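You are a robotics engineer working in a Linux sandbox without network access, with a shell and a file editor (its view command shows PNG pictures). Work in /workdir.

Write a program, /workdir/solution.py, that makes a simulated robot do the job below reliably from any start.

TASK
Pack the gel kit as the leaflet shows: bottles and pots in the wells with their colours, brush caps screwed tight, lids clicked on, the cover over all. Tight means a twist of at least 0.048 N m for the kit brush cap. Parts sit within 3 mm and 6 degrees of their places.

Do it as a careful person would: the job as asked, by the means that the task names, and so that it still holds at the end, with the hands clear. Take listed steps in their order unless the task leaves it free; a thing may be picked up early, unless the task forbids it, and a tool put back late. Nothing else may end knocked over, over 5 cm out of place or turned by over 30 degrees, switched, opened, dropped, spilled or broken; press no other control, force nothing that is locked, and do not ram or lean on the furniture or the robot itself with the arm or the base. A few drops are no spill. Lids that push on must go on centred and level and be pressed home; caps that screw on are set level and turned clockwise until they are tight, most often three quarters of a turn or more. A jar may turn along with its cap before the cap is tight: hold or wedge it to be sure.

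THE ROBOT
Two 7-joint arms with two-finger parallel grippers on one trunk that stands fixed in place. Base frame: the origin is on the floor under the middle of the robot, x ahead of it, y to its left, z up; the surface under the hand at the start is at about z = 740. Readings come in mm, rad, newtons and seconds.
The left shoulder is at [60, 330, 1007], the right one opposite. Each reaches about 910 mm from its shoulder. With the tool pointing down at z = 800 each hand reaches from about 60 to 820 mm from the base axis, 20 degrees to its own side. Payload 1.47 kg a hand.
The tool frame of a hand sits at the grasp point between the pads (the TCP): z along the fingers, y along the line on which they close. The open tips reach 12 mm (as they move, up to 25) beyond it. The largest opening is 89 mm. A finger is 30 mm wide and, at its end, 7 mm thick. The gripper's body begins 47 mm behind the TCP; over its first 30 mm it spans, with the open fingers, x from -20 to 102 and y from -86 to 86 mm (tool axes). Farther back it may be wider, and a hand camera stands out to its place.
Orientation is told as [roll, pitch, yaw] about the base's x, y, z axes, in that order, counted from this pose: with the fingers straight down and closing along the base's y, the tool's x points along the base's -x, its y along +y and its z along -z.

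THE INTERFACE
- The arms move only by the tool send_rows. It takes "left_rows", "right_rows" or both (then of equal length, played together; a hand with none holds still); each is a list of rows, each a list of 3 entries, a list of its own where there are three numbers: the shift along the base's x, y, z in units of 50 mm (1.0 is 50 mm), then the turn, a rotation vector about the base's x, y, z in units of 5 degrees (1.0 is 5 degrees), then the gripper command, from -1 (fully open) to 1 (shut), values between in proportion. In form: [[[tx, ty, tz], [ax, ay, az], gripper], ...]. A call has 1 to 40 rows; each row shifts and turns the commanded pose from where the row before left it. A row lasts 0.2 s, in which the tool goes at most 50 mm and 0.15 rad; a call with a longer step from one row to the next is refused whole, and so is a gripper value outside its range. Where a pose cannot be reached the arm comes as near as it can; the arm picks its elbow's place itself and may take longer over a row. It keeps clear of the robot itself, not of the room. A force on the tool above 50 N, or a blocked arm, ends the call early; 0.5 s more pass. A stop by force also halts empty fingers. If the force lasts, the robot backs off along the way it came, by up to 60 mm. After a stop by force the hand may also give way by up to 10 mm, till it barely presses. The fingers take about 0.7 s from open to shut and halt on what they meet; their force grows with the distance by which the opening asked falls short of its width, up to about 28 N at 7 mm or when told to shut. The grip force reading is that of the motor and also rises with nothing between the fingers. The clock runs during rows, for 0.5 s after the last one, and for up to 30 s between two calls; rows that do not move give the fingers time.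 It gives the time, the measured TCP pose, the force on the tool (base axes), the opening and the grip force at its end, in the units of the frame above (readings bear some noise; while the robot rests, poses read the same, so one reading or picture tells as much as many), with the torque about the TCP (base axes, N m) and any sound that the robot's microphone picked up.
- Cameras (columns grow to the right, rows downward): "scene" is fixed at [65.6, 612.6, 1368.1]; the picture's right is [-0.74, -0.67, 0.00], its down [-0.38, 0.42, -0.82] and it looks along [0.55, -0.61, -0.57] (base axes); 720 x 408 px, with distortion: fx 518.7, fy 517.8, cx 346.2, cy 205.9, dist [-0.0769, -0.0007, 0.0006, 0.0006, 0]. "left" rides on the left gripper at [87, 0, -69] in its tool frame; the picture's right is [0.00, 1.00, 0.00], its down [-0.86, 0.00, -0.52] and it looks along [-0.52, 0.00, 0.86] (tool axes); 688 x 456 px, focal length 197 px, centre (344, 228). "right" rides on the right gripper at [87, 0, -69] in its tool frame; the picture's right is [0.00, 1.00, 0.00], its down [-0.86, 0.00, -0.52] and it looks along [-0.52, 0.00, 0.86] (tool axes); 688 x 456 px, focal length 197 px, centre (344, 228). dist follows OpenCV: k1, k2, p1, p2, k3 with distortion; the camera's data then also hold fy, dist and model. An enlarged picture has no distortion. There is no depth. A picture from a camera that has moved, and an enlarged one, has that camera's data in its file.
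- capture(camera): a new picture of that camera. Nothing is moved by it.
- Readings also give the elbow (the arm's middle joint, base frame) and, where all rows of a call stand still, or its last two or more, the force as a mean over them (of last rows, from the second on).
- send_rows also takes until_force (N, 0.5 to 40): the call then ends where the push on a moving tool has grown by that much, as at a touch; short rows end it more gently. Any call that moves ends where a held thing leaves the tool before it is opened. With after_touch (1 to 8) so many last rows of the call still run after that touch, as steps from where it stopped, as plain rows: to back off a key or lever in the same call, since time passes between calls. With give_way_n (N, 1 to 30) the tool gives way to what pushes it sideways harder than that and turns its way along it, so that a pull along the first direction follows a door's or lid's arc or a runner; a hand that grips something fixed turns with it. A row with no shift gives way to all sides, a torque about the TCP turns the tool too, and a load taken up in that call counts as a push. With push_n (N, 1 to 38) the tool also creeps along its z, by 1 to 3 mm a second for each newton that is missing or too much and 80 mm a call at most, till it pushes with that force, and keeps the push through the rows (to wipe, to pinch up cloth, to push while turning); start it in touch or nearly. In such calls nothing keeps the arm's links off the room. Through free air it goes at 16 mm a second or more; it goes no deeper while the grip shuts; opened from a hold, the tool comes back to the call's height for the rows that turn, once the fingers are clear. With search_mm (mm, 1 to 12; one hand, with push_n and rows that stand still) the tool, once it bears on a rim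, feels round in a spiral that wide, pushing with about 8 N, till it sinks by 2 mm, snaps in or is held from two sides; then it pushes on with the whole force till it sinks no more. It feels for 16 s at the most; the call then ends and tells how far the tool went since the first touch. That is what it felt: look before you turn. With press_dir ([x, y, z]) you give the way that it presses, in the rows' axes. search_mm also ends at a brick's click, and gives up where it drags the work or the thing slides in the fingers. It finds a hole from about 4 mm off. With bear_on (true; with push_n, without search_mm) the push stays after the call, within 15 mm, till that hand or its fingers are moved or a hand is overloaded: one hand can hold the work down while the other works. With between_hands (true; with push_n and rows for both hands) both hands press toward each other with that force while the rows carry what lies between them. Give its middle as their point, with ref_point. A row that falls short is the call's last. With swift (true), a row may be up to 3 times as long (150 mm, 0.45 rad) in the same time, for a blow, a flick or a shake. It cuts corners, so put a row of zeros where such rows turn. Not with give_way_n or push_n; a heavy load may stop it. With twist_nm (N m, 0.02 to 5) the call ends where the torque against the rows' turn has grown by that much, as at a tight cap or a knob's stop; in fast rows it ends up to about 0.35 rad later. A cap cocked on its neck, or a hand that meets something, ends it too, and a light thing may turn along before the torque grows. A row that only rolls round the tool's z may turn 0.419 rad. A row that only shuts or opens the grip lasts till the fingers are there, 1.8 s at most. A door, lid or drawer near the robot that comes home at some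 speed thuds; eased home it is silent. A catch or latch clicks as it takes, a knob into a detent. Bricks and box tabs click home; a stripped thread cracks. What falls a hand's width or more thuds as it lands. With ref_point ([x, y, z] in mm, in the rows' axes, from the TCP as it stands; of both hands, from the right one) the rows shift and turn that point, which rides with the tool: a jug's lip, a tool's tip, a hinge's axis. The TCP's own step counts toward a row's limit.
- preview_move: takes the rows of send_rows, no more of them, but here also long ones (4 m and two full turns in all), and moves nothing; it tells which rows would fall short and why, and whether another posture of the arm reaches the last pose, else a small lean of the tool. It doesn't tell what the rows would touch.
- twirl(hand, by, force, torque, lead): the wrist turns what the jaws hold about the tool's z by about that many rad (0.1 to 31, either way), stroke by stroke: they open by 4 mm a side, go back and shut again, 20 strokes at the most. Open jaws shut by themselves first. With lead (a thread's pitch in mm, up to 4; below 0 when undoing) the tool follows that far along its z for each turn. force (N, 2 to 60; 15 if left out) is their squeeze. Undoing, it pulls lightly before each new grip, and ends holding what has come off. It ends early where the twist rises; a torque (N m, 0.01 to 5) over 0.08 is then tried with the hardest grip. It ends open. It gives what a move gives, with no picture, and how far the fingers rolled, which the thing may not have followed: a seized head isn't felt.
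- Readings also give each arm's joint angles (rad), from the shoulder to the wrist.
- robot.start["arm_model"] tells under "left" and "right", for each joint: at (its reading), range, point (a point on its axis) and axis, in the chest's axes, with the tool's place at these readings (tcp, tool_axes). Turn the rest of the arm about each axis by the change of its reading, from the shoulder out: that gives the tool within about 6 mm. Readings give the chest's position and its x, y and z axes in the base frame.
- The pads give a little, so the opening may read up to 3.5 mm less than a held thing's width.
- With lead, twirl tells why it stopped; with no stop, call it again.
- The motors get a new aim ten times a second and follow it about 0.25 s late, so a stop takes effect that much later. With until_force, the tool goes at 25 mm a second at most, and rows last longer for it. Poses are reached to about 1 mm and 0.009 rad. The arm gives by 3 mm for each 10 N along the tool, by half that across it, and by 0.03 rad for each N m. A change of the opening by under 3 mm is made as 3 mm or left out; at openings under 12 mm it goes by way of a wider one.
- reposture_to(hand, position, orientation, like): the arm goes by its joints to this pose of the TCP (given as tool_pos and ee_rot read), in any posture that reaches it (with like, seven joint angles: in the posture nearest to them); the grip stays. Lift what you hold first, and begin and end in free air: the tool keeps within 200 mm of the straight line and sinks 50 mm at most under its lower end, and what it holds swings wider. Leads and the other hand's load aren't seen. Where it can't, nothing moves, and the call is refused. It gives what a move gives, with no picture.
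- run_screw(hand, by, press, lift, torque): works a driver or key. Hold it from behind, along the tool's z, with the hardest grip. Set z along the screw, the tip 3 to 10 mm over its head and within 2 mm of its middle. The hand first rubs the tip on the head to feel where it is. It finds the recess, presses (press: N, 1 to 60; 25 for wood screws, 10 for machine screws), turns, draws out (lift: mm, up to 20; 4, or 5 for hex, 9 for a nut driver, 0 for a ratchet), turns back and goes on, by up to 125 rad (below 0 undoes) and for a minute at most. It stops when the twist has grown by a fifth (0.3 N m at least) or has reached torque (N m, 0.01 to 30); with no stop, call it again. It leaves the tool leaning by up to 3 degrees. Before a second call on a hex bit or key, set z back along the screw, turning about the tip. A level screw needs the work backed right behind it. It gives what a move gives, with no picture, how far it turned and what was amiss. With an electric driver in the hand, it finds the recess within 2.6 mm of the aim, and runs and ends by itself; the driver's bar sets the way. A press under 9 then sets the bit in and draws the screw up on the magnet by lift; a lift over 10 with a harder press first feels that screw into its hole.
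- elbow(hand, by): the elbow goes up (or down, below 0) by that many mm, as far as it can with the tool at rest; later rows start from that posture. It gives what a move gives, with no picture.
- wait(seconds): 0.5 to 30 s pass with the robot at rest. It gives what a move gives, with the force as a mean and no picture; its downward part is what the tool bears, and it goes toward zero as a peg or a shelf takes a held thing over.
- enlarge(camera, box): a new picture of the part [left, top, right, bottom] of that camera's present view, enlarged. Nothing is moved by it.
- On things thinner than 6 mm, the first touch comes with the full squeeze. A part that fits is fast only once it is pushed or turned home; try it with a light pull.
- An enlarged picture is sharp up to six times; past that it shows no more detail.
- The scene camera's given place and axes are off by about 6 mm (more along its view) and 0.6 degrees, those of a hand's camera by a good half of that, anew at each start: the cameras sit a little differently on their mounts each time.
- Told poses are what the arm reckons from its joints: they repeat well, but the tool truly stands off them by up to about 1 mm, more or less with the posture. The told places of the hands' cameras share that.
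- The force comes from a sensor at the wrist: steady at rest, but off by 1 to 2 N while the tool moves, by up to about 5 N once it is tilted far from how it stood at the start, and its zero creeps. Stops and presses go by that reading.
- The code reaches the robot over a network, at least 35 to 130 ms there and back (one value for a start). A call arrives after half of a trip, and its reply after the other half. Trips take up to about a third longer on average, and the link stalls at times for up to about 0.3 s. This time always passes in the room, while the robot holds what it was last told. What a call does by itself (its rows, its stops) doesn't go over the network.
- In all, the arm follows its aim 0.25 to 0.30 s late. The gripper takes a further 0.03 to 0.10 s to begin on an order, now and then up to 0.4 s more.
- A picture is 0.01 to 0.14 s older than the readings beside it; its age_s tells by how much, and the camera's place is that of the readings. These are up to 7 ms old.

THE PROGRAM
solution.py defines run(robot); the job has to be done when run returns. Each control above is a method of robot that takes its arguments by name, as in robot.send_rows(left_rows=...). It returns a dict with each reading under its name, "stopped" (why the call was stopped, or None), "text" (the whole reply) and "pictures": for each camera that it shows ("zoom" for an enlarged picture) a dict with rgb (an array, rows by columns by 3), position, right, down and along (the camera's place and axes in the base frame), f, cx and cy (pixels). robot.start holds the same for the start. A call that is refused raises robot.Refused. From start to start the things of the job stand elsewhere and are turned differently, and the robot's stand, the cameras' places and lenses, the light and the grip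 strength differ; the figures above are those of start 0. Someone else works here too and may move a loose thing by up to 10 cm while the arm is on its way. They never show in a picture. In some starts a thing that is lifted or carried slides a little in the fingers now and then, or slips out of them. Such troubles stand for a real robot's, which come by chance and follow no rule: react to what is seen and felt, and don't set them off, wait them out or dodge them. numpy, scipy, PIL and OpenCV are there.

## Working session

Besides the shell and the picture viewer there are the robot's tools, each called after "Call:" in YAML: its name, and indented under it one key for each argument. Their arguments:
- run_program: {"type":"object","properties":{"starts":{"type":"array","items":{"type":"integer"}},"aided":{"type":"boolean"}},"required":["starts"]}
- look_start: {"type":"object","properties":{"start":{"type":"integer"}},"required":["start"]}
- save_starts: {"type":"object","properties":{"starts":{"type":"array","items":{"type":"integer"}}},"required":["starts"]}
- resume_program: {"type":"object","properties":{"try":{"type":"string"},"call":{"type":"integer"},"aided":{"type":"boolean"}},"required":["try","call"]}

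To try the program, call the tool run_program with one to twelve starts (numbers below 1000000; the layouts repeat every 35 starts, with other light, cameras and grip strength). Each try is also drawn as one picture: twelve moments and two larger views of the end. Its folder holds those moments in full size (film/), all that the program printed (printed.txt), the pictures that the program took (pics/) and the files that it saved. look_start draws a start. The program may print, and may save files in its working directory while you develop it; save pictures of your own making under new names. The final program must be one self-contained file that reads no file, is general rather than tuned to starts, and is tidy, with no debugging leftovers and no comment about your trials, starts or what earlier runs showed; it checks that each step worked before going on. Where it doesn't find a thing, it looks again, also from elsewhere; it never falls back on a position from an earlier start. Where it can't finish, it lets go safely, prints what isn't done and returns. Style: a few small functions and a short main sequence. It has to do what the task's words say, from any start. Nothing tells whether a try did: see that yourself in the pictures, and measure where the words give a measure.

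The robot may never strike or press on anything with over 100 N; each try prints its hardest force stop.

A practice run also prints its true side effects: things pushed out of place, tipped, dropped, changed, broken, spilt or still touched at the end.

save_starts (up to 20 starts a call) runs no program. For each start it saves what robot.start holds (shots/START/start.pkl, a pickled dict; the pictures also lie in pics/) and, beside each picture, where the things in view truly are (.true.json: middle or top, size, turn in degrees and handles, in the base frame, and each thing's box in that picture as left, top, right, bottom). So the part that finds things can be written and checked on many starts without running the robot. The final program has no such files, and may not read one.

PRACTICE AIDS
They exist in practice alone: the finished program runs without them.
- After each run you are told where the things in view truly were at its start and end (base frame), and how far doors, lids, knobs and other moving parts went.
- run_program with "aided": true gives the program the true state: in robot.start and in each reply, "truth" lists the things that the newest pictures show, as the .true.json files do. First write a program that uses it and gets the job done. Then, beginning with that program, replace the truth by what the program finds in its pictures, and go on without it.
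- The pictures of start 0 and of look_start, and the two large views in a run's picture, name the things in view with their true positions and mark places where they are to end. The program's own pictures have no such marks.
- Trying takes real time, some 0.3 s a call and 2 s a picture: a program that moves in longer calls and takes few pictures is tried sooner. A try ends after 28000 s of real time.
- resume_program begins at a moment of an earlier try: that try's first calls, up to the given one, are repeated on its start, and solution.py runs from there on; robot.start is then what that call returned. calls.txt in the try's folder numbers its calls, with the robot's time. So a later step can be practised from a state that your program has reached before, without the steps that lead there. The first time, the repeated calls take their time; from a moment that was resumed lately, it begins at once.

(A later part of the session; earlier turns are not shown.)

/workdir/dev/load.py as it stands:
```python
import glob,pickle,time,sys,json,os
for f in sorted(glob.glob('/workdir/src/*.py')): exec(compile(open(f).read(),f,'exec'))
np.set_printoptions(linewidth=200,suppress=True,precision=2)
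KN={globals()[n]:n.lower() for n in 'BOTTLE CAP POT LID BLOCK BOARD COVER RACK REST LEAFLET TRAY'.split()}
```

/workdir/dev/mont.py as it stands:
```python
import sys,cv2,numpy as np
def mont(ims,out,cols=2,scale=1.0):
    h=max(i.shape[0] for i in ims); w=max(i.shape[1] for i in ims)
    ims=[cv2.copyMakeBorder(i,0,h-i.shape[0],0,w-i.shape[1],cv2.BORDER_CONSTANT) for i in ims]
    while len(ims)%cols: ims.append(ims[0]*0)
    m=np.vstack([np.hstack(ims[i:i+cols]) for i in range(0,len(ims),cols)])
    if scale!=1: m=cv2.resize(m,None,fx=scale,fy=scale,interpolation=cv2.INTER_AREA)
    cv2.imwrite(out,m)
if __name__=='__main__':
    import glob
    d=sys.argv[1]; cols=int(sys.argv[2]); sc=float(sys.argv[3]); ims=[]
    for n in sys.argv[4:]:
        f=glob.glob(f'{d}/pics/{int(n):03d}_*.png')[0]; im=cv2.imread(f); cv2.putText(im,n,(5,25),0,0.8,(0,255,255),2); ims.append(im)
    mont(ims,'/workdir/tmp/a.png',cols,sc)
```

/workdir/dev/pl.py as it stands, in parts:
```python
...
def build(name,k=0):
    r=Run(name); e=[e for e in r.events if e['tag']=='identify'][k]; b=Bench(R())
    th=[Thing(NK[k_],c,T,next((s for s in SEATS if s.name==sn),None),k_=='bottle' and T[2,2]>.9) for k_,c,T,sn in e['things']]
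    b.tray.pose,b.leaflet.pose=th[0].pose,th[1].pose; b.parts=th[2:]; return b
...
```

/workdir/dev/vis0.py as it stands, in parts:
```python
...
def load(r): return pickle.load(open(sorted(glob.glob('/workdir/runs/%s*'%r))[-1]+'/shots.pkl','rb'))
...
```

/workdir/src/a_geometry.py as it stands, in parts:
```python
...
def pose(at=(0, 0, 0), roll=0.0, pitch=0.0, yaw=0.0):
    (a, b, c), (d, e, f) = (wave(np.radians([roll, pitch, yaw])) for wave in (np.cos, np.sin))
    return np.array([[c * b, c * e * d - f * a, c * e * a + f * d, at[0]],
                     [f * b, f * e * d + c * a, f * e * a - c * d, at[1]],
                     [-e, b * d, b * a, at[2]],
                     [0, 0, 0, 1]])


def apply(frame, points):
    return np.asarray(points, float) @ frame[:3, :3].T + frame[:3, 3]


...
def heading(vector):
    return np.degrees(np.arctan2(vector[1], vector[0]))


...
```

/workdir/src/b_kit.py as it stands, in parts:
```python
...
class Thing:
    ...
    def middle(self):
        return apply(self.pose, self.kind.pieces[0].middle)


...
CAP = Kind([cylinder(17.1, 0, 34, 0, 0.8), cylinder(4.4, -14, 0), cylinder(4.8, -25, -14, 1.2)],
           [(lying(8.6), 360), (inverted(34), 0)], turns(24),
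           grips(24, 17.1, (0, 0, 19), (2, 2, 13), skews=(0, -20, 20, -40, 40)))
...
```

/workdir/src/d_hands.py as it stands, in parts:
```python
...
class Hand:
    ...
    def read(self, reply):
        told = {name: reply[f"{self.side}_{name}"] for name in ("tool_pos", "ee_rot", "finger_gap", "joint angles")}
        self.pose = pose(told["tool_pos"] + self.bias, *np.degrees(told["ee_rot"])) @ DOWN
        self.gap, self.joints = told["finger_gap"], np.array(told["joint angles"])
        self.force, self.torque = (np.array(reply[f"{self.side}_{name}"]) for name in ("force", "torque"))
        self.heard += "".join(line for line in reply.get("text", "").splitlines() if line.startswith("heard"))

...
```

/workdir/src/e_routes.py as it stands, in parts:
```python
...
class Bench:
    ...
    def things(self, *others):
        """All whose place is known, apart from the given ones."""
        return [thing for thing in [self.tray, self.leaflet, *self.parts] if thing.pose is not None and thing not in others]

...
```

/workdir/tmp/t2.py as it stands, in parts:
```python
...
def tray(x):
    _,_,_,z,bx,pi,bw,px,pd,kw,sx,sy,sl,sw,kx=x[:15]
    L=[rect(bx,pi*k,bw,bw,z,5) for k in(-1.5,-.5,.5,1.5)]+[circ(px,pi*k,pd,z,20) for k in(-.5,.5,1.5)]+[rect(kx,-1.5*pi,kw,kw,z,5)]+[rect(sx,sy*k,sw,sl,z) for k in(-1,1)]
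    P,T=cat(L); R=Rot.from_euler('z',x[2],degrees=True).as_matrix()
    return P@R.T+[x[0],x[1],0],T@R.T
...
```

```bash
cd /workdir; cat src/g_plan.py
```

```text
# ---------------------------------------------------------------- planning

PITCHES = (-35, -30, -20, -10, 0, 10, 20, 30, 40, 50, 55, 60)
PAD_SPOTS = grid(np.arange(-14, 15, 2), [0], np.arange(-14, 22))


@dataclass(eq=False)
class Plan:
    """A way to move a part: the grasp in the part's frame, the part's pose in the shut hand, and where it goes."""
    cost: float
    hand: Hand = None
    part: Thing = None
    grip: Grip = None
    grasp: np.ndarray = None
    hold: np.ndarray = None
    opening: float = 0.0
    seat: Seat = None
    goal: np.ndarray = None


def hover(kind):
    """How far above its place a part is approached from."""
    return 100 if kind is COVER else 55


def pad_cover(grip, where, tool):
    """For each spot of the pads that could lie on the grip's middle, the share of the grip that the pads then cover."""
    zone = grid(*[np.linspace(-1, 1, 9) if half else [0] for half in grip.half])
    weights = 1 - (zone ** 2).sum(1) / 5
    x, _, z = ((zone * grip.half) @ where[:3, :3].T @ tool[:3, :3]).T
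    covered = (abs(x + PAD_SPOTS[:, :1]) < 14.5) & (abs(PAD_SPOTS[:, 2:] - z - 18) < 17.5)
    return covered @ weights / weights.sum() - 0.003 * abs(PAD_SPOTS[:, 0]) - 0.002 * abs(PAD_SPOTS[:, 2] - 10)


def keeps_off(bench, part, grip, where, tool):
    """For each spot of the pads, whether the fingertips then stay clear of what the part stands on."""
    middle = apply(where, grip.middle)
    floor = max(bench.floor(middle), part.kind.foot(where) + grip.ledge)
    return middle[2] + (PAD_SPOTS * [-1, 0, 1]) @ tool[2, :3] - 15 * abs(tool[2, 0]) > floor + grip.margin


def proposals(bench, part, goals):
    """Plans that the arms can reach, for goals (seat, pose, cost); whether there is room is not yet asked."""
    back = inv(part.pose)
    for grip, pitch in product(part.kind.grips, PITCHES):
        axis, middle = part.pose[:3, :3] @ grip.axis, apply(part.pose, grip.middle)
        if abs(axis[2]) > 0.15:
            continue
        aligned = tool_pose(middle, pitch, heading(axis) - 90)
        merit = pad_cover(grip, part.pose, aligned) * keeps_off(bench, part, grip, part.pose, aligned)
        for seat, goal, extra in goals:
            placed = goal @ back @ aligned
            merits = merit * keeps_off(bench, part, grip, goal, placed)
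            if placed[2, 2] > -0.3 or merits.max() < 0.15:
                continue
            spot = pose(PAD_SPOTS[merits.argmax()] * [-1, 0, 1] - [0, 0, fingertip(grip.width)])
            for hand in bench.hands:
                cost = extra + grip.cost + 3 * (1 - merits.max()) + hand.strain(raised(placed @ spot, hover(part.kind)))
                for skew in grip.skews if cost < np.inf else ():
                    grasp = tool_pose(middle, pitch, heading(axis) - 90 + skew) @ spot
                    total = cost + abs(skew) / 4 + hand.strain(raised(grasp, hover(part.kind)))
                    if total < np.inf:
                        yield Plan(total, hand, part, grip, back @ grasp, inv(aligned @ spot) @ part.pose,
                                   min(grip.width + 12 + 1.1 * abs(skew), WIDE_OPEN), seat, goal)


def released(grip):
    return min(grip.width + 9, WIDE_OPEN)


def best_plan(bench, part, goals, ignore=None):
    """The cheapest plan that has room at both ends; its cost is infinite if there is none."""
    obstacles, best, known = bench.obstacles(part, ignore), Plan(np.inf), {}

    def crowding(tool, opening):
        key = tool.round(1).tobytes(), opening
        if key not in known:
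            room = hand_clearance(obstacles, tool, opening)
            known[key] = max(8 - room, 0) / 3 if room > MARGIN else np.inf
        return known[key]

    for plan in sorted(proposals(bench, part, goals), key=lambda plan: plan.cost):
        if plan.cost >= best.cost:
            break
        plan.cost += crowding(part.pose @ plan.grasp, plan.opening)
        if plan.cost < best.cost:
            plan.cost += crowding(plan.goal @ inv(plan.hold), released(plan.grip))
            best = plan if plan.cost < best.cost else best
    return best


def seat_goals(bench, seat):
    return [(seat, bench.tray.pose @ seat.pose @ twin, 0) for twin in seat.kind.twins]


def free_spots(bench, part, count=6):
    """Clear places on the table, among the other things and near the robot, where the part can be set down."""
    others = np.array([thing.middle[:2] for thing in bench.things(bench.leaflet)], "f4")
    hull, obstacles = cv2.convexHull(others), bench.obstacles(part)[:, :2]
    room = norm(part.kind.skin[:, :2], axis=1).max() + 40
    spots = [spot for spot in grid(np.arange(250, 750, 25), np.arange(-450, 451, 25))
             if cv2.pointPolygonTest(hull, tuple(spot), False) > 0 and norm(obstacles - spot, axis=1).min() > room]
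    chosen = []
    for spot in sorted(spots, key=lambda spot: norm((spot - [450, 0]) * [1, 0.4])):
        if all(norm(spot - other) > 90 for other in chosen):
            chosen.append(spot)
    return chosen[:count]


def rests(bench, part):
    """Ways to set the part down on free spots, as seats, each with the rank of its stance."""
    stances = [(stance, span) for stance, span in part.kind.stances if part.kind.foot(stance) < 1]
    for spot, (rank, (stance, span)) in product(free_spots(bench, part), enumerate(stances)):
        middle = apply(stance, part.kind.pieces[0].middle) * [1, 1, 0]
        for yaw in range(0, 360 if span else 1, 30):
            place = pose((*spot, TABLE), yaw=yaw) @ pose(-middle) @ stance
            yield rank, Seat("", part.kind, part.colour, inv(bench.tray.pose) @ place, 0)


def direct_plan(bench, part, seat, ignore=None):
    if part.kind is BOTTLE and not part.label_known:
        return Plan(np.inf)
    return best_plan(bench, part, seat_goals(bench, seat), ignore)


def detours(bench, part, seat):
    """Goals on free spots, each with the cost of going on from there to the seat."""
    goals = []
    for rank, rest in rests(bench, part):
        there = replace(part, pose=bench.tray.pose @ rest.pose)
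        onward = min(direct_plan(bench, there, seat, part).cost + 2, 30 + 10 * rank)
        goals += [(rest, goal, onward) for _, goal, _ in seat_goals(bench, rest)]
    return sorted(goals, key=lambda goal: goal[2])


def plan_for(bench, parts, seat):
    """The best plan that takes one of the parts to the seat or, failing that, to a spot from where it can go there."""
    plans = [direct_plan(bench, part, seat) for part in parts]
    if parts and min(plan.cost for plan in plans) > 14:
        goals = detours(bench, parts[0], seat)
        plans += [best_plan(bench, part, goals) for part in parts]
    plan = min(plans, key=lambda plan: plan.cost, default=Plan(np.inf))
    if plan.cost == np.inf:
        raise Setback("no part for it is in sight and in reach")
    return plan
```

```bash
cd /workdir; cat src/h_job.py; cat dev/hook.py dev/drop.py dev/build.sh
```

```text
# ---------------------------------------------------------------- handling

TIGHT = 0.065
THREAD_PITCH = 2.5
WELL_TWIST = 4.5
NUDGES = [(0, 0), (1, 0), (-1, 0), (0, 1), (0, -1), (2, 0), (-2, 0), (1, 1), (-1, -1), (1, -1), (-1, 1),
          (3, 0), (-3, 0), (0, 2), (0, -2), (4, 0), (-4, 0), (5, 0), (-5, 0), (6, 0), (-6, 0)]
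STANDOFF = 7


def pick(bench, plan):
    hand, part, lift = plan.hand, plan.part, hover(plan.part.kind)
    grasp, placed = part.pose @ plan.grasp, plan.goal @ inv(plan.hold)
    travel(bench, hand, raised(grasp, lift), grasp, raised(grasp, 110), raised(placed, 110), placed)
    hand.grip(plan.opening)
    confirm(bench, hand.view(part.middle, part.kind.size + 22), part)
    grasp = part.pose @ plan.grasp
    if hand_clearance(bench.obstacles(part), grasp, plan.opening) < 1:
        raise Setback("there is no room for the fingers")
    hand.go(raised(grasp, lift))
    if hand.lower(lift, step=4):
        hand.awkward.append(grasp)
        raise Setback("the fingers met something")
    hand.grip(plan.grip.width - 8)
    if not -plan.grip.give < hand.gap - plan.grip.width < 2:
        raise Setback("the fingers did not close on the part")
    hand.load, hand.hold = part, plan.hold
    hand.go(raised(hand.pose, lift))


def check_hold(hand, view):
    """Measures how far the part has slid in the fingers, across the line of sight. The soft block shows squashed."""
    part, tool = hand.load, hand.pose
    squash = tool @ np.diag([1, hand.gap / 24 if part.kind is BLOCK else 1, 1, 1])
    x, _, z = apply(hand.hold, part.kind.pieces[0].middle) - MOUNT[:3, 3]
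    axes, expected = (tool @ pose(pitch=heading((z, x))))[:3, :3], squash @ hand.hold
    kept, slid = (adjust([view], part.kind, guess, (1.5, 1, 0.1, 0.3, 0.7, 0.3), 1.2, axes=axes)
                  for guess in (expected, search([view], part, [expected], 7, 0.5, plane=axes.T[:1])[1]))
    by, turn = difference(expected, (slid if slid[0] > kept[0] + 0.12 else kept)[1])
    part.pose = moved(tool @ hand.hold, by, turn)
    hand.hold = inv(tool) @ part.pose
    return abs(by @ axes[:, 0])


def check_tray(bench, view, solids):
    """Follows small moves of the tray. Gives its pose as this picture has it, height included."""
    share, place = adjust([view], TRAY, bench.tray.pose, (3, 3, 0.7, 0.1, 0.1, 0.7), 4, solids)
    if share < 0.4:
        raise Setback("the tray is not where it was seen")
    bench.move_tray(pose((*place[:2, 3], TABLE), yaw=heading(place[:, 0])))
    return place


def best_twin(bench, hand, seat, grip):
    """The seat's pose, in the tray's frame, that is easiest to reach with the part as it is held."""
    obstacles = bench.obstacles(hand.load)

    def cost(twin):
        tool = bench.tray.pose @ seat.pose @ twin @ inv(hand.hold)
        strain = hand.strain(raised(tool, hover(seat.kind)))
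        room = hand_clearance(obstacles, tool, released(grip)) if strain < np.inf else 0
        return strain + max(8 - room, 0) / 3 if room > 0.5 else np.inf

    least, twin = min(((cost(twin), twin) for twin in seat.kind.twins), key=first)
    if least == np.inf:
        raise Setback("the part can't be put there as it is held")
    return seat.pose @ twin


def line_up(bench, hand, seat, goal):
    """Brings the held part close above its seat, by pictures that show both."""
    for _ in range(4):
        view = hand.view((hand.pose @ hand.hold)[:3, 3] if seat.kind is not COVER else hand.pose[:3, 3], 55)
        if check_hold(hand, view) > 2 and seat in CAP_SEATS + LID_SEATS:
            raise Setback("the part has slid in the fingers")
        tray = check_tray(bench, view, solids_of(bench.things(bench.tray))) if seat.depth else bench.tray.pose
        aim = raised(tray @ goal @ inv(hand.hold), seat.depth + STANDOFF)
        by, turn = difference(hand.load.pose, aim @ hand.hold)
        hand.go(aim)
        if norm(by[:2]) < 0.8 and norm(turn) < 1 and abs(by[2]) < 3 or not seat.depth:
            return


def sink(hand, lowest):
    """Lowers the part until it bears firmly, easing it past bevels and walls that rub. Gives the hand's height then."""
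    rest = hand.force
    while hand.lower(hand.pose[2, 3] - lowest, step=1.2, force=2):
        for _ in range(7):
            if hand.push(rest, 0.8) > 4:
                return hand.pose[2, 3]
    return -np.inf


def insert(hand, seat):
    """Lowers the part into its seat. Where it stops short, tries to the side, most of all the way it can slide in the fingers."""
    top, seated = hand.pose, hand.pose[2, 3] - seat.depth - STANDOFF
    sideways = 1.2 * pose(yaw=hand.angles(top)[2])[:3, :2]
    for nudge in NUDGES if seat.depth else NUDGES[:1]:
        if any(nudge):
            hand.go(raised(hand.pose, top[2, 3] - hand.pose[2, 3]), shifted(top, sideways @ nudge))
        if -np.inf < sink(hand, seated - 10) < seated + seat.play:
            return
    hand.go(raised(hand.pose, top[2, 3] - hand.pose[2, 3]))
    raise Setback("the part does not go in")


def put(bench, hand, seat, grip):
    """Sets the held part into a seat or on a free spot, lets go and checks that it stays there."""
    part, goal = hand.load, best_twin(bench, hand, seat, grip)
    placed = bench.tray.pose @ goal @ inv(hand.hold)
    travel(bench, hand, raised(placed, seat.depth + 18), placed)
    line_up(bench, hand, seat, goal)
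    insert(hand, seat)
    hand.grip(released(grip))
    part.pose = bench.tray.pose @ goal
    hand.go(raised(hand.pose, hover(part.kind)))
    if seat not in CAP_SEATS + LID_SEATS:
        confirm(bench, hand.view(part.middle, part.kind.size + 22), part, 3 if seat.depth else 8)
    if seat.depth and norm(part.pose - bench.tray.pose @ goal) > 4:
        raise Setback("the part does not sit in its place")
    part.seat, bench.screwed[seat] = seat if seat.depth else None, 0


def best_arc(bench, cap, opening):
    """The hand and the clockwise stroke, as tool poses, that turn the cap best."""
    top, obstacles = apply(cap.pose, (0, 0, 41)), bench.obstacles(cap)
    best = np.inf, None, None
    for hand, pitch, half in product(bench.hands, range(0, 31, 5), (90, 60, 40, 25)):
        arc = [tool_pose(top, pitch, hand.bearing(top) + 180 + twist) for twist in spaced(-half, half, 5)[::-1]]
        cost = max(hand.strain(raised(tool, 25)) for tool in arc) + pitch / 5 + 90 / half
        if cost < best[0] and all(hand_clearance(obstacles, tool, opening) > MARGIN for tool in arc[::4]):
            best = cost, hand, arc
    if best[0] == np.inf:
        raise Setback("no hand can turn the cap")
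    return best[1:]


def is_tight(hand, rest):
    """Twists on in small steps and tells whether the cap withstands a tight cap's torque with the hand at rest."""
    for _ in range(6):
        twisted = moved(hand.pose, (0, 0, 0), (0, 0, -3))
        hand.follow([hand.pose, twisted, twisted, twisted])
        if hand.torque[2] - rest > TIGHT:
            return True
    return False


def reach_for(bench, hand, tool, opening):
    """Takes the hand to that pose over the tray, from above and after a last look at the tray."""
    travel(bench, hand, raised(tool, 35), tool)
    hand.grip(opening)
    before = bench.tray.pose
    check_tray(bench, hand.view(tool[:3, 3] - [0, 0, 50], 70), solids_of(bench.things(bench.tray)))
    hand.go(raised(bench.tray.pose @ inv(before) @ tool, 35))
    if hand.lower(35, step=4):
        raise Setback("the fingers met something")


def screw(bench, cap):
    """Turns the cap clockwise, stroke by stroke, and tells whether it got tight. A cocked cap is set on anew."""
    opening = 29
    hand, arc = best_arc(bench, cap, opening)
    reach_for(bench, hand, arc[0], opening)
    start, stroke = hand.pose, [raised(tool, -THREAD_PITCH * 5 * step / 360) for step, tool in enumerate(arc)]
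    tight = False
    for _ in range(1200 // (5 * len(arc))):
        hand.grip(9)
        if not 13 < hand.gap < 19:
            raise Setback("the cap is not between the fingers")
        rest = hand.torque[2]
        stuck = not hand.follow(stroke, twist_nm=TIGHT) and is_tight(hand, rest)
        angle = bench.screwed[cap.seat] + hand.angles(start)[2] - hand.angles(hand.pose)[2]
        tight = stuck and angle > 150
        if tight:
            hand.go(moved(hand.pose, (0, 0, 0), (0, 0, WELL_TWIST)))
            break
        if stuck:
            hand.go(start, raised(start, 6))
            hand.lower(7)
        else:
            bench.screwed[cap.seat] = angle
        hand.grip(opening)
        hand.go(start)
    hand.grip(opening)
    hand.go(raised(hand.pose, 40))
    return tight


def press(bench, lid):
    """Presses on the middle of the lid with the fingertips, and tells whether it snapped home."""
    top, opening = apply(lid.pose, (0, 0, 11)), 14

    def options():
        for hand, pitch, twist in product(bench.hands, range(0, 31, 5), range(-90, 91, 30)):
            tips = tool_pose(top, pitch, hand.bearing(top) + 180 + twist)
            yield hand, raised(tips @ pose((15 * (pitch > 0), 0, -fingertip(opening))), 10), pitch / 3

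    hand, tool = easiest(bench, options(), opening)
    reach_for(bench, hand, tool, opening)
    hand.heard, rest = "", hand.force
    if not hand.lower(13):
        raise Setback("there is no lid on the pot")
    on_neck = tool[2, 3] - hand.pose[2, 3] > 5.5
    for _ in range(30 if on_neck else 0):
        if hand.push(rest, 2) > 44 or "snap" in hand.heard:
            break
    hand.go(raised(tool, 40))
    return "snap" in hand.heard


# ---------------------------------------------------------------- the job

def deliver(bench, seat):
    """Takes the handiest fitting part to the seat, or to a free spot if it needs another grasp."""
    parts = [part for part in bench.parts if (part.kind, part.colour, part.seat) == (seat.kind, seat.colour, None)]
    if seat.kind is BOTTLE and parts and parts[0].pose[2, 2] > 0.9 and not parts[0].label_known:
        find_label(bench, parts[0])
    carry(bench, plan_for(bench, parts, seat))


def carry(bench, plan):
    """Carries out a plan. If that fails, the part is set down, or else counts as lost."""
    try:
        pick(bench, plan)
        put(bench, plan.hand, plan.seat, plan.grip)
    except Setback as setback:
        if not set_down(bench, plan):
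            bench.parts.remove(plan.part)
            raise
        print(f"Set down to be taken anew: {setback}")


def set_down(bench, plan):
    """Sets a part that is still held on a free spot of the table; tells whether it stands there."""
    for _, rest in list(rests(bench, plan.part)):
        if plan.hand.load:
            with suppress(Setback):
                put(bench, plan.hand, rest, plan.grip)
                return True
    return False


def clear_hands(bench):
    """Lets go of everything, with a held part resting on what is below it, and parks the hands."""
    for hand in bench.hands:
        with suppress(Setback):
            if hand.load:
                hand.lower(hand.pose[2, 3] - TABLE, step=3)
        if hand.gap < WIDE_OPEN - 10:
            hand.grip(hand.gap + 8)
        hand.load = None
        with suppress(Setback):
            park(bench, hand)


def get_ready(bench):
    """Finds the tray, calibrates both cameras on it and finds the parts."""
    for hand in bench.hands:
        hand.unwind()
        park(bench, hand)
    for hand in bench.hands:
        find_tray(bench, hand)
        calibrate(bench, hand)
    first_survey(bench)


def fasten(bench, part):
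    """Screws a cap tight or clicks a lid on. One that does not take counts as lying loose on top, to be set on anew."""
    if part.kind in (CAP, LID) and not (screw if part.kind is CAP else press)(bench, part):
        part.seat, part.pose = None, raised(part.pose, 4)
    return bool(part.seat)


def pack(bench, seat):
    """Fills the seat and fastens its part. After a setback it looks over the table anew and tries again."""
    unsure = bool(set(missing(bench)) - set(FIXTURES)) and not bench.done
    for _ in range(16):
        try:
            if unsure:
                clear_hands(bench)
                survey(bench, seat)
            unsure, seated = False, [part for part in bench.parts if part.seat is seat]
            if not seated:
                deliver(bench, seat)
            elif fasten(bench, seated[0]):
                return bench.done.append(seat)
        except Setback as setback:
            print(f"{seat.name}: {setback}")
            unsure = True
    raise Setback("too many setbacks")


def run(robot):
    bench = Bench(robot)
    try:
        get_ready(bench)
        for seat in SEATS:
            pack(bench, seat)
    except (Setback, robot.Refused) as reason:
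        print(f"Gave up: {reason}")
    clear_hands(bench)
    undone = [seat.name for seat in SEATS if seat not in bench.done]
    print("Not done: " + ", ".join(undone) if undone else "The kit is packed.")


# ================================================================ development logging (not in the final program)
import pickle as _pickle, time as _time, traceback as _tb
_KN={globals()[n]:n.lower() for n in 'BOTTLE CAP POT LID BLOCK BOARD COVER RACK REST LEAFLET TRAY'.split()}
class _D: log=None; n=0; truth=None; views={}; events=[]; quiet=0; clock=0; bench=None; peak=0
def _f(v,n=1): return '('+' '.join('%.*f'%(n,x) for x in np.ravel(v))+')'
def _L(*a): print(*a,file=_D.log,flush=True)
def _P(T):
    tilt=np.degrees(np.arccos(np.clip(T[2,2],-1,1)))
    return _f(T[:3,3])+' y%.1f t%.1f'%(heading(T[:,2]) if 45<tilt<135 else heading(T[:,0]),tilt)
def _N(t): return t.colour+' '+_KN[t.kind]
def _T(t):
    if not _D.truth: return ''
    mid=apply(t.pose,(t.kind.skin.min(0)+t.kind.skin.max(0))/2)
    k=min(_D.truth,key=lambda k:norm(mid-k['centre'])); e=mid-k['centre']
    return ' | truth %s err %s yaw %s tilt %s'%(k['name'],_f(e),k['yaw'],k['tilt']) if norm(e)<25 else ' | no truth near'
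_KNOWN=('tool_pos','ee_rot','_force','mean force','_torque','finger_gap','joint angles','_elbow','chest ','clock','joints allow','truth','picture')
class _Robot:
    def __init__(s,r): s.r=r; s.start=r.start; s.Refused=r.Refused
    def __getattr__(s,name):
        def call(**k):
            _D.n+=1
            try: r=getattr(s.r,name)(**k)
            except s.r.Refused as e: _L('  #%d %s REFUSED %s'%(_D.n,name,e)); raise
            _D.clock=r.get('clock',_D.clock)
            if name in('enlarge','capture'): _D.truth=r.get('truth'); return r
            ex=[l.split('; the commanded pose now')[0].replace('the force on the tool changed by as much as was asked','touch')[:330] for l in r['text'].split('\n') if l and not any(x in l.split(':')[0] for x in _KNOWN)]
            side='left' if 'left_rows' in k or k.get('hand')=='left' else 'right'
            if name=='preview_move':
                if 'fall short' in r['text']: _L('  #%d preview'%_D.n,side,r['text'][:300])
                return r
            _L('  #%d t%.0f %s %s%s'%(_D.n,_D.clock,side[0],name if name!='send_rows' else len(k[side+'_rows']),''.join(' '+x[0] for x in k if x in('until_force','twist_nm'))),_f(r[side+'_tool_pos']),_f(np.degrees(r[side+'_ee_rot'])),'F',_f(r[side+'_force']),'T',_f(r[side+'_torque'],3),'gap',r[side+'_finger_gap'],'q',_f(np.degrees(r[side+'_joint angles'][4:]),0),*ex)
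            return r
        return call
def _wrap(name,before=None,after=None,quiet=False):
    f=globals()[name]
    def g(*a,**k):
        if before and not _D.quiet: _L(name,before(*a,**k))
        _D.quiet+=quiet; t=_time.time()
        try: r=f(*a,**k)
        except Setback as e:
            _L('!! %s: %s'%(name,e)); raise
        finally: _D.quiet-=quiet
        if after and not _D.quiet: _L(name,after(r,*a,**k),*(['%.1fs'%(_time.time()-t)] if quiet else []))
        return r
    globals()[name]=g
_view=Hand.view
def _v(self,target,half):
    v=_view(self,target,half); v.id=_D.n
    _D.views[v.id]=dict(side=self.side,mount=self.mount_error,white=self.white,tool=self.pose,gap=self.gap,truth=_D.truth,things=[(_KN[t.kind],t.colour,t.pose,t.seat and t.seat.name) for t in _D.bench.things()],load=self.load and _KN[self.load.kind],hold=self.hold)
    _L('  #%d view'%v.id,self.side[0],_f(self.pose[:3,3],2),_f(self.angles(self.pose)),'bend %.2f slack %.0f'%(self.bend(self.pose),self.slack(self.pose))); return v
Hand.view=_v
_bi=Bench.__init__
def _b(self,robot): _bi(self,robot); _D.bench=self
Bench.__init__=_b
def _ev(tag,views,kind,guess,result,score):
    _D.events.append(dict(tag=tag,views=[v.id for v in views],kind=_KN[kind],guess=guess,pose=result,score=score))
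    return '%s %.2f moved %s %s'%(_KN[kind],score,_f(difference(guess,result)[0],2),_f(difference(guess,result)[1]))
_wrap('adjust',after=lambda r,views,kind,guess,spread,*a,**k:('~' if spread[4]>=3 else '')+_ev('adjust',views,kind,guess,r[1],r[0]))
_wrap('refind',after=lambda r,views,thing,*a:_ev('settle',views,thing.kind,thing.pose,r[1],r[0]),quiet=True)
_wrap('spot_tray',after=lambda r,v:'%.2f %s'%(r[0],_P(r[1])))
_wrap('calibrate',after=lambda r,b,h:'%s %s %s white %s tray %s'%(h.side,_f(h.mount_error[:3,3]),_f(difference(np.eye(4),h.mount_error)[1],2),_f(h.white,2),_P(b.tray.pose)))
_wrap('find_leaflet',after=lambda r,b,v:_P(b.leaflet.pose),quiet=True)
def _swept(r,b): _D.swept=[v.id for v in r]; return ''
_wrap('sweep',after=_swept)
_sg=sightings
def sightings(*a):
    _D.quiet+=1
    try: return list(_sg(*a))
    finally: _D.quiet-=1
_M={}
_idf=identify
def identify(b,found,least):
    _M.update({t:x for x,t in found}); return _idf(b,found,least)
def _ident(r,b,*a):
    _D.events.append(dict(tag='identify',views=_D.swept,done=[s.name for s in b.done],things=[(_KN[t.kind],t.colour,t.pose,t.seat and t.seat.name) for t in b.things()]))
    _D.truth=[t for i in _D.swept for t in _D.views[i]['truth'] or []]
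    return 'missing '+str([c+' '+_KN[k] for k,c in missing(b)])+''.join('\n    %.2f %s %s%s%s'%(_M[t],_N(t),_P(t.pose),_T(t),' SEATED' if t.seat else '') for t in b.parts if t.seat not in b.done)
_wrap('first_survey',after=_ident); _wrap('survey',after=_ident)
_wrap('fit',quiet=True)
def _insp(r,b,t):
    ids=sorted(_D.views)[-2:]; _D.truth=[x for i in ids for x in _D.views[i]['truth'] or []]
    _D.events.append(dict(tag='settle',views=ids,kind=_KN[t.kind],colour=t.colour,guess=t.pose,pose=r[1].pose,score=r[0],inspect=True))
    return '%s %s from %s: %.2f %s%s'%(ids,_N(t),_P(t.pose),r[0],_P(r[1].pose),_T(r[1]))
_wrap('inspect',after=_insp)
_wrap('confirm',after=lambda r,b,v,t,*a:_N(t)+' '+_P(t.pose)+_T(t))
_wrap('label_signs',after=lambda r,v,b:_f(r,2))
_wrap('find_label',after=lambda r,b,t:_N(t)+' '+_P(t.pose)+_T(t))
def _plan(p,b,parts,seat):
    part=p.part
    g=part.pose@p.grasp
    return '%s %.1f %s grasp %s %s open %.0f hold %s -> %s'%(_N(part),p.cost,p.hand.side,_f(g[:3,3]),_f(p.hand.angles(g),0),p.opening,_f(p.hold[:3,3]),p.seat.name or 'spot '+_P(b.tray.pose@p.seat.pose))
_wrap('plan_for',after=_plan,quiet=True)
def _hold(r,h,v):
    return ('SLID ' if r>2 else '')+_f(h.hold[:3,3],2)+' at '+_P(h.load.pose)+_T(h.load)
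_wrap('check_hold',after=_hold)
_wrap('check_tray',after=lambda r,*a:_P(r))
_wrap('deliver',before=lambda b,s:'==== '+s.name+' t%.0f call %d'%(_D.clock,_D.n))
for _n in 'pick put insert screw press survey set_down'.split(): _wrap(_n,before=lambda *a,**k:'')
_sk=sink
def sink(h,low):
    n=_D.n; z=_sk(h,low); _L('sink gap %.1f calls %d'%(z-low-10,_D.n-n)); return z
_wrap('fasten',after=lambda r,b,t:_N(t)+' '+str(r))
_wrap('travel'); _wrap('look')
_run=run
def run(robot):
    _D.log=open('log.txt','w'); t=_time.time(); c=_time.process_time()
    try: globals().get('_main',_run)(_Robot(robot))
    except Exception: _L(_tb.format_exc()); print(_tb.format_exc()[-700:])
    finally: _pickle.dump(dict(views=_D.views,events=_D.events),open('trace.pkl','wb'))
    print('clock %.0f wall %.0f cpu %.0f calls %d'%(_D.clock,_time.time()-t,_time.process_time()-c,_D.n))
# drop injection: opens the fingers at a random moment of a carry
import random as _random
_rng=_random.Random(); _follow=Hand.follow; _pk=pick; _DROP=[False]; _P_DROP=float('0.4')
def pick(bench,plan):
    _DROP[0]=_rng.random()<_P_DROP and plan.part.kind is not COVER; _DROP.append(_rng.random()<0.25); return _pk(bench,plan)
def _fol(self,path,**guard):
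    if self.load and _DROP[0] and not guard and len(path)>2 and (_DROP[-1] or len(path)>6):
        _DROP[0]=False; k=_rng.randrange(1,len(path)-1); rows=self.rows(path[:k+3]); key=f'{self.side}_rows'
        for row in rows[key][k-1:]: row[2]=float(max(1-2*(self.gap+8)/WIDE_OPEN,-1))
        _L('DROP',_N(self.load),'at',_P(path[k]@self.hold)); self.read(self.robot.send_rows(**{key:rows[key][-40:]})); self.opening=self.gap; self.load=None
        raise Setback('the part slipped out of the fingers (injected)')
    return _follow(self,path,**guard)
Hand.follow=_fol
#!/bin/bash
# build.sh [final | extra.py]
cd /workdir
if [ "$1" = final ]; then cat src/*.py > solution.py; else cat src/*.py dev/hook.py $1 > solution.py; fi
python -m py_compile solution.py && wc -l solution.py
```

View /workdir/start0/pics/000_scene.png

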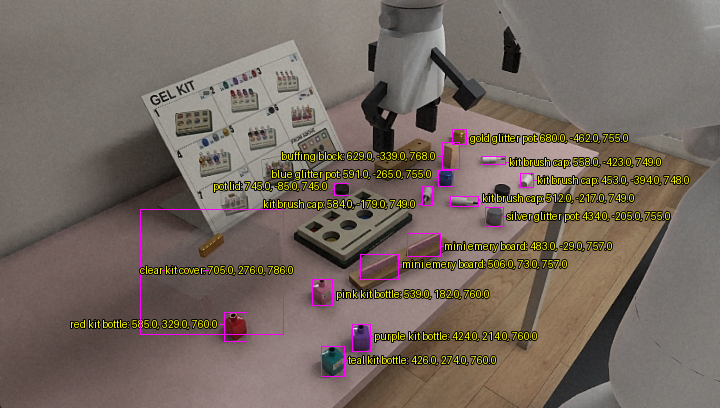

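```bash
cd /workdir; cat dev/pl.py; cat dev/tr.py; cat dev/ed.py; cat tmp/v1.py; ls runs shots | head -120; du -sh runs; df -h /workdir | tail -1
```

```text
# offline planner on the first survey of logged runs: pl.py RUN... (V=1 verbose, ONLY=name part)
exec(open('/workdir/dev/tr.py').read())
class R:
    def __init__(s): s.start=pickle.load(open('/workdir/shots/0/start.pkl','rb'))
def build(name,k=0):
    r=Run(name); e=[e for e in r.events if e['tag']=='identify'][k]; b=Bench(R())
    th=[Thing(NK[k_],c,T,next((s for s in SEATS if s.name==sn),None),k_=='bottle' and T[2,2]>.9) for k_,c,T,sn in e['things']]
    b.tray.pose,b.leaflet.pose=th[0].pose,th[1].pose; b.parts=th[2:]; return b
def simulate(b,seats,verbose=False):
    notes=[]
    for seat in seats:
        for leg in range(5):
            t=time.time(); parts=[p for p in b.parts if (p.kind,p.colour,p.seat)==(seat.kind,seat.colour,None)]
            try:
                p=plan_for(b,parts,seat)
                h=p.hand; g=p.part.pose@p.grasp; h.pose=h.home; h.gap=p.opening; h.load=None
                n1=len(route(b,h,raised(g,hover(p.part.kind)))); h.pose=raised(g,hover(p.part.kind)); h.load=p.part; h.hold=p.hold; h.gap=p.grip.width
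                goal=b.tray.pose@best_twin(b,h,p.seat,p.grip); pl=goal@inv(p.hold); n2=len(route(b,h,raised(pl,p.seat.depth+18))); h.load=None
            except Setback as e:
                for h in b.hands: h.load=None
                notes.append('FAIL %s: %s %s'%(seat.name,e,[x.pose[:2,3].round() for x in parts])); break
            tw=lambda T: (h.angles(T)[1],h.angles(T)[2]-h.bearing(T[:3,3])-180)
            line='%s %.0f %s p%.0f tw%.0f -> p%.0f tw%.0f o%.0f %s %.0fs'%(seat.name,p.cost,h.side[0],*tw(g),*tw(pl),p.opening,'' if p.seat.depth else 'SPOT t%.0f'%np.degrees(np.arccos(goal[2,2].clip(-1,1))),time.time()-t)
            if verbose or not p.seat.depth or p.cost>13: notes.append(line+(' hold %s'%p.hold[:3,3].round() if verbose else ''))
            p.part.pose=goal; p.part.label_known=goal[2,2]>.9
            if p.seat.depth:
                p.part.seat=seat
                if seat.kind is CAP:
                    try: hh,arc=best_arc(b,p.part,29); (len(arc)<17 or hh.angles(arc[0])[1]>1) and notes.append('arc %d p%.0f'%(5*len(arc)-5,hh.angles(arc[0])[1]))
                    except Setback as e: notes.append('FAIL screw '+seat.name)
                break
        else: notes.append('FAIL too many '+seat.name)
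    return notes
if sys.argv[0].endswith('pl.py'):
    for name in sys.argv[1:]:
        b=build(name); print(name,b.tray.pose[:2,3].round(),*simulate(b,[s for s in SEATS if os.environ.get('ONLY','') in s.name],'V' in os.environ),sep='\n    ',flush=True)
exec(open('/workdir/dev/load.py').read())
sys.path.insert(0,'/workdir/dev')
from mont import mont
NK={v:k for k,v in KN.items()}
class Run:
    def __init__(s,name):
        s.d=sorted(glob.glob('/workdir/runs/'+name))[-1]; t=pickle.load(open(s.d+'/trace.pkl','rb')); s.meta,s.events=t['views'],t['events']
        s.files=dict(zip(sorted(s.meta),sorted(glob.glob(s.d+'/pics/*_zoom.png'),key=lambda f:int(os.path.basename(f).split('_')[0]))[-len(s.meta):]))
    def view(s,i):
        m=s.meta[i]; p=json.load(open(s.files[i][:-3]+'json')); p['rgb']=cv2.imread(s.files[i])[:,:,::-1]
        v=View(p,m['mount'],m['white'],[(m['tool'],x) for x in fingers(round(m['gap']))]); v.rgb=p['rgb']; v.id=i; return v
    def things(s,i): return [Thing(NK[k],c,T,seat) for k,c,T,seat in s.meta[i]['things']]
def draw(im,v,kind,T,col=(0,255,0),solids=()):
    P,_=outline(v,kind,T); W=apply(T,P); seen=v.shows(W,solids)
    for p,s in zip(v.pixels(W),seen): cv2.circle(im,tuple(np.rint(p*16).astype(int).clip(-99999,99999)),20 if s else 10,col if s else (0,0,255),-1,cv2.LINE_AA,4)
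def canvas(v,gain=1.5):
    im=np.clip(v.rgb[:,:,::-1]*gain,0,255).astype('u1').copy(); cv2.putText(im,str(v.id),(5,25),0,0.8,(0,255,255),2); return im
if sys.argv[0].endswith('tr.py'):
    r=Run(sys.argv[1]); ims=[]
    for i in map(int,sys.argv[4:]):
        v=r.view(i); im=canvas(v); last={}
        for e in r.events:
            if i in e['views']:
                if e['tag']=='identify':
                    for k,c,T,_ in e['things']: draw(im,v,NK[k],T)
                elif e['views'][-1]==i and (e['kind'] not in last or e['tag']=='settle' or e['score']>last[e['kind']]['score']+.1): last[e['kind']]=e
        for e in last.values(): draw(im,v,NK[e['kind']],e['pose'])
        ims.append(im)
    mont(ims,'/workdir/tmp/a.png',int(sys.argv[2]),float(sys.argv[3]))
def sub(f,a,b,n=1):
    import glob
    p=glob.glob(f'/workdir/src/{f}*.py')[0] if len(f)==1 else '/workdir/'+f
    s=open(p).read(); assert s.count(a)>=1,(f,a); assert n!=1 or s.count(a)==1,('many',f,a); open(p,'w').write(s.replace(a,b))
def func(f,name,new):
    import glob,re
    p=glob.glob(f'/workdir/src/{f}*.py')[0]; s=open(p).read()
    m=re.search(r'^( *)def %s\('%name,s,re.M); assert m,name; ind=m.group(1)
    e=re.search(r'\n\n+(?= {0,%d}\S)'%len(ind),s[m.start():]); end=m.start()+e.start() if e else len(s.rstrip('\n'))
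    t=s[:m.start()]+new.strip('\n')+s[end:] if new.strip() else s[:m.start()].rstrip('\n')+s[end:]
    open(p,'w').write(t)
exec(open('/workdir/dev/tr.py').read())
ims=[]
for a in sys.argv[3:]:
    name,i=a.split(':'); r=Run(name); i=min(r.meta,key=lambda k:abs(k-int(i))); ims.append(canvas(r.view(i),1.5))
mont(ims,'/workdir/tmp/a.png',int(sys.argv[1]),float(sys.argv[2]))
runs:
003_start0
004_start0
005_start0
006_start0
007_start0
008_start0
009_start10
009_start17
009_start31
009_start8
010_start12
010_start13
010_start16
010_start20
010_start23
010_start28
010_start3
010_start33
010_start4
010_start6
010_start7
010_start9
011_start3
012_start0
012_start10
013_start0
013_start10
013_start17
014_start0
015_start0
015_start8
016_start0
016_start1
016_start10
016_start11
016_start2
016_start3
016_start4
016_start5
016_start6
016_start7
016_start8
016_start9
017_start0
017_start1
018_start0
018_start1
019_start7
020_start7
021_start7
022_start11
022_start3
023_start4
023_start5
023_start6
023_start7

shots:
0
1
10
11
12
13
14
15
16
17
18
19
2
20
21
22
23
24
25
26
27
28
29
3
30
31
32
33
34
4
5
6
7
8
9
2.8G	runs
/dev/vda        252G  4.3G   77G   6% /
```

```bash
cd /workdir; grep -l "slipped" runs/0{16,17,18,22}*/printed.txt runs/01{0,1,2,3,4,5}*/printed.txt 2>/dev/null; for f in runs/0{16,17,18,22}*/log.txt; do grep -B4 -m3 -n "slipped" $f | cut -c1-170 | grep -v "^--" | tail -6 | sed "s|^|$(basename $(dirname $f)) |"; done | head -70; ls tmp/*.pkl tmp/*.json 2>/dev/null; cat dev/load.py
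```

```text
runs/016_start11/printed.txt
runs/016_start4/printed.txt
runs/016_start6/printed.txt
runs/018_start1/printed.txt
runs/013_start10/printed.txt
runs/013_start17/printed.txt
016_start11 584-put 
016_start11 585-  #391 t714 r 20 (581.5 -134.4 890.8) (0.0 -12.0 -146.4) F (-0.2 -0.3 0.3) T (0.030 -0.050 0.000) gap 8.4 q (-17 76 -2) heard: thud stopped in row 5 (right hand): the
016_start11 586:!! travel: the part slipped out of the fingers
016_start11 587:!! put: the part slipped out of the fingers
016_start11 588-let_go 
016_start11 589:!! deliver: the part slipped out of the fingers
016_start4 210-  #149 t231 l 1 (489.7 263.5 841.8) (0.0 30.0 -76.9) F (0.1 -0.4 0.6) T (0.030 -0.010 0.010) gap 38.4 q (-21 63 135)
016_start4 211-  #150 t235 l 14 u (489.8 263.7 787.3) (0.0 30.0 -76.8) F (0.3 -0.4 0.8) T (0.020 0.010 0.030) gap 38.4 q (-21 55 137)
016_start4 212-  #151 t237 l 1 (490.2 263.4 786.9) (0.0 30.0 -77.4) F (0.5 -0.5 0.9) T (0.010 0.010 0.040) gap 25.9 q (-21 55 137)
016_start4 213-  #152 t238 l 2 (489.6 263.6 843.1) (0.0 30.0 -77.4) F (0.5 -0.3 0.8) T (0.020 0.030 0.040) gap 17.6 q (-22 63 135) stopped in row 2 (left hand): the held thing left 
016_start4 214:!! pick: the part slipped out of the fingers
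016_start4 215:!! deliver: the part slipped out of the fingers
016_start6 858-put 
016_start6 859-  #549 t1233 r 22 (746.8 -380.6 884.4) (-0.1 20.2 173.3) F (-0.6 -2.4 0.3) T (0.400 -0.060 0.140) gap 26.0 q (-10 36 9) stopped in row 5 (right hand): the held thing 
016_start6 860:!! travel: the part slipped out of the fingers
016_start6 861:!! put: the part slipped out of the fingers
016_start6 862-let_go 
016_start6 863:!! deliver: the part slipped out of the fingers
018_start1 144-  #117 t192 l 1 (607.0 150.4 837.2) (0.0 0.1 122.1) F (-0.5 0.2 0.3) T (-0.050 -0.080 0.010) gap 38.0 q (-44 63 -13)
018_start1 145-  #118 t196 l 14 u (607.1 150.2 783.0) (0.0 0.1 122.1) F (-0.5 0.0 0.1) T (-0.020 -0.080 0.010) gap 38.0 q (-48 57 -11)
018_start1 146-  #119 t197 l 1 (607.3 150.2 783.2) (0.0 0.1 122.1) F (-0.1 -0.2 0.1) T (0.010 -0.020 0.010) gap 26.0 q (-48 57 -11)
018_start1 147-  #120 t198 l 2 (607.0 150.5 838.3) (0.0 0.1 122.1) F (0.0 -0.1 -0.1) T (-0.010 -0.010 0.010) gap 17.9 q (-44 63 -13) stopped in row 2 (left hand): the held thing lef
018_start1 148:!! pick: the part slipped out of the fingers
018_start1 149:!! deliver: the part slipped out of the fingers
tmp/cal0.pkl
tmp/cal1.pkl
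tmp/h5.pkl
tmp/hold.pkl
tmp/tray0.pkl
import glob,pickle,time,sys,json,os
for f in sorted(glob.glob('/workdir/src/*.py')): exec(compile(open(f).read(),f,'exec'))
np.set_printoptions(linewidth=200,suppress=True,precision=2)
KN={globals()[n]:n.lower() for n in 'BOTTLE CAP POT LID BLOCK BOARD COVER RACK REST LEAFLET TRAY'.split()}
```

```bash
cd /workdir; python - <<'E'
import json
d=json.load(open('shots/8/pics/000_scene.true.json'))
for t in (d if isinstance(d,list) else d['things']): print(t)
E
```

```text
{'name': 'red kit bottle', 'centre': [627.0, -52.0, 760.0], 'size': [26.0, 26.0, 40.0], 'yaw': 42.0, 'tilt': 0, 'foot_top_z': [740.0, 780.0], 'box': [313, 198, 328, 219]}
{'name': 'pink kit bottle', 'centre': [623.0, 33.0, 760.0], 'size': [26.0, 26.0, 40.0], 'yaw': -98.0, 'tilt': 0, 'foot_top_z': [740.0, 780.0], 'box': [300, 178, 313, 198]}
{'name': 'purple kit bottle', 'centre': [544.0, 155.0, 760.0], 'size': [26.0, 26.0, 40.0], 'yaw': -55.0, 'tilt': 0, 'foot_top_z': [740.0, 780.0], 'box': [252, 163, 258, 176]}
{'name': 'teal kit bottle', 'centre': [615.0, 166.0, 760.0], 'size': [26.0, 26.0, 40.0], 'yaw': 82.0, 'tilt': 0, 'foot_top_z': [740.0, 780.0], 'box': [284, 152, 293, 170]}
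{'name': 'gold glitter pot', 'centre': [603.0, -441.0, 755.0], 'size': [32.0, 32.0, 30.0], 'yaw': -30.0, 'tilt': 0, 'foot_top_z': [740.0, 770.0], 'box': [378, 342, 399, 369]}
{'name': 'silver glitter pot', 'centre': [749.0, -334.0, 755.0], 'size': [32.0, 32.0, 30.0], 'yaw': 16.0, 'tilt': 0, 'foot_top_z': [740.0, 770.0], 'box': [427, 272, 447, 295]}
{'name': 'blue glitter pot', 'centre': [858.0, -18.0, 755.0], 'size': [32.0, 32.0, 30.0], 'yaw': -54.0, 'tilt': 0, 'foot_top_z': [740.0, 770.0], 'box': [402, 172, 417, 190]}
{'name': 'buffing block', 'centre': [613.0, -153.0, 768.0], 'size': [24.0, 24.0, 55.0], 'yaw': 70.0, 'tilt': 0, 'foot_top_z': [740.0, 795.0], 'box': [324, 219, 336, 248]}
{'name': 'mini emery board', 'centre': [558.0, 17.0, 757.0], 'size': [80.0, 4.0, 26.0], 'yaw': -91.0, 'tilt': 0, 'foot_top_z': [744.0, 770.0], 'box': [280, 200, 286, 210]}
{'name': 'mini emery board', 'centre': [557.0, -87.0, 757.0], 'size': [80.0, 4.0, 26.0], 'yaw': -91.0, 'tilt': 0, 'foot_top_z': [744.0, 770.0], 'box': [286, 210, 299, 239]}
{'name': 'clear kit cover', 'centre': [743.0, 197.0, 786.0], 'size': [204.0, 134.0, 92.0], 'yaw': -105.0, 'tilt': 0, 'foot_top_z': [740.0, 832.0], 'box': [304, 109, 363, 173]}
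{'name': 'kit brush cap', 'centre': [565.0, -311.0, 749.0], 'size': [18.0, 18.0, 59.0], 'yaw': -156.0, 'tilt': 90, 'foot_top_z': [738.0, 759.0], 'box': [323, 294, 351, 318]}
{'name': 'kit brush cap', 'centre': [731.0, -233.0, 749.0], 'size': [18.0, 18.0, 59.0], 'yaw': -70.0, 'tilt': 90, 'foot_top_z': [738.0, 759.0], 'box': [391, 242, 416, 260]}
{'name': 'kit brush cap', 'centre': [863.0, -135.0, 749.0], 'size': [18.0, 18.0, 59.0], 'yaw': 100.0, 'tilt': 90, 'foot_top_z': [738.0, 759.0], 'box': [424, 205, 448, 219]}
{'name': 'kit brush cap', 'centre': [914.0, -361.0, 749.0], 'size': [18.0, 18.0, 59.0], 'yaw': -39.0, 'tilt': 90, 'foot_top_z': [736.0, 761.0], 'box': [517, 259, 528, 284]}
{'name': 'pot lid', 'centre': [598.0, -222.0, 745.0], 'size': [35.0, 35.0, 11.0], 'yaw': -108.0, 'tilt': 0, 'foot_top_z': [740.0, 751.0], 'box': [325, 259, 343, 276]}
```

```bash
cd /workdir; cat > tmp/p1.py <<'E'
exec(open('/workdir/dev/pl.py').read())
def show(b,name,extra=()):
    S=1.6; im=np.full((int(800*S),int(1200*S),3),255,'u1')
    px=lambda P:(np.c_[(600-P[:,1])*S,(1050-P[:,0])*S]).astype('i4')
    for t in b.things():
        for pc in t.kind.pieces+t.kind.unseen:
            cv2.polylines(im,[cv2.convexHull(px(apply(t.pose,pc.corners)))],True,(0,0,0) if not t.seat else (0,150,0),1)
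        cv2.putText(im,t.colour[:3],tuple(px(t.middle[None])[0].tolist()),0,0.4,(0,0,255),1)
    return im
if sys.argv[0].endswith('p1.py'):
  ims=[]
  for name,k in (('023_start5',-1),('023_start6',-1),('023_start7',-1),('016_start8',0)):
    b=build(name,k); print(name,b.tray.pose[:3,3],b.leaflet.pose[:3,3],[(KN[p.kind],p.pose[:3,3].round(),round(heading(p.pose[:,2]))) for p in b.parts if p.kind is CAP and not p.seat]); ims.append(show(b,name))
  mont(ims,'/workdir/tmp/a.png',2,0.5)
E
python tmp/p1.py
```

```text
023_start5 [ 580.66 -101.81  740.  ] [807.11 -40.42 742.  ] [('cap', array([ 701., -119.,  749.]), 138), ('cap', array([ 671., -139.,  749.]), -91)]
023_start6 [631.11  -0.03 740.  ] [828.37 116.63 742.  ] [('cap', array([ 560., -110.,  749.]), -15)]
023_start7 [630.17 -51.43 740.  ] [839.12 -58.26 742.  ] [('cap', array([ 707., -193.,  749.]), -106), ('cap', array([ 747., -174.,  749.]), 99), ('cap', array([ 573., -480.,  749.]), 161), ('cap', array([ 460., -275.,  749.]), 91)]
016_start8 [729.62 -51.08 740.  ] [931.84 -88.98 742.  ] [('cap', array([ 726., -236.,  749.]), 20), ('cap', array([ 563., -308.,  749.]), -66), ('cap', array([ 867., -136.,  749.]), -170), ('cap', array([ 932., -341.,  749.]), -128)]
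```

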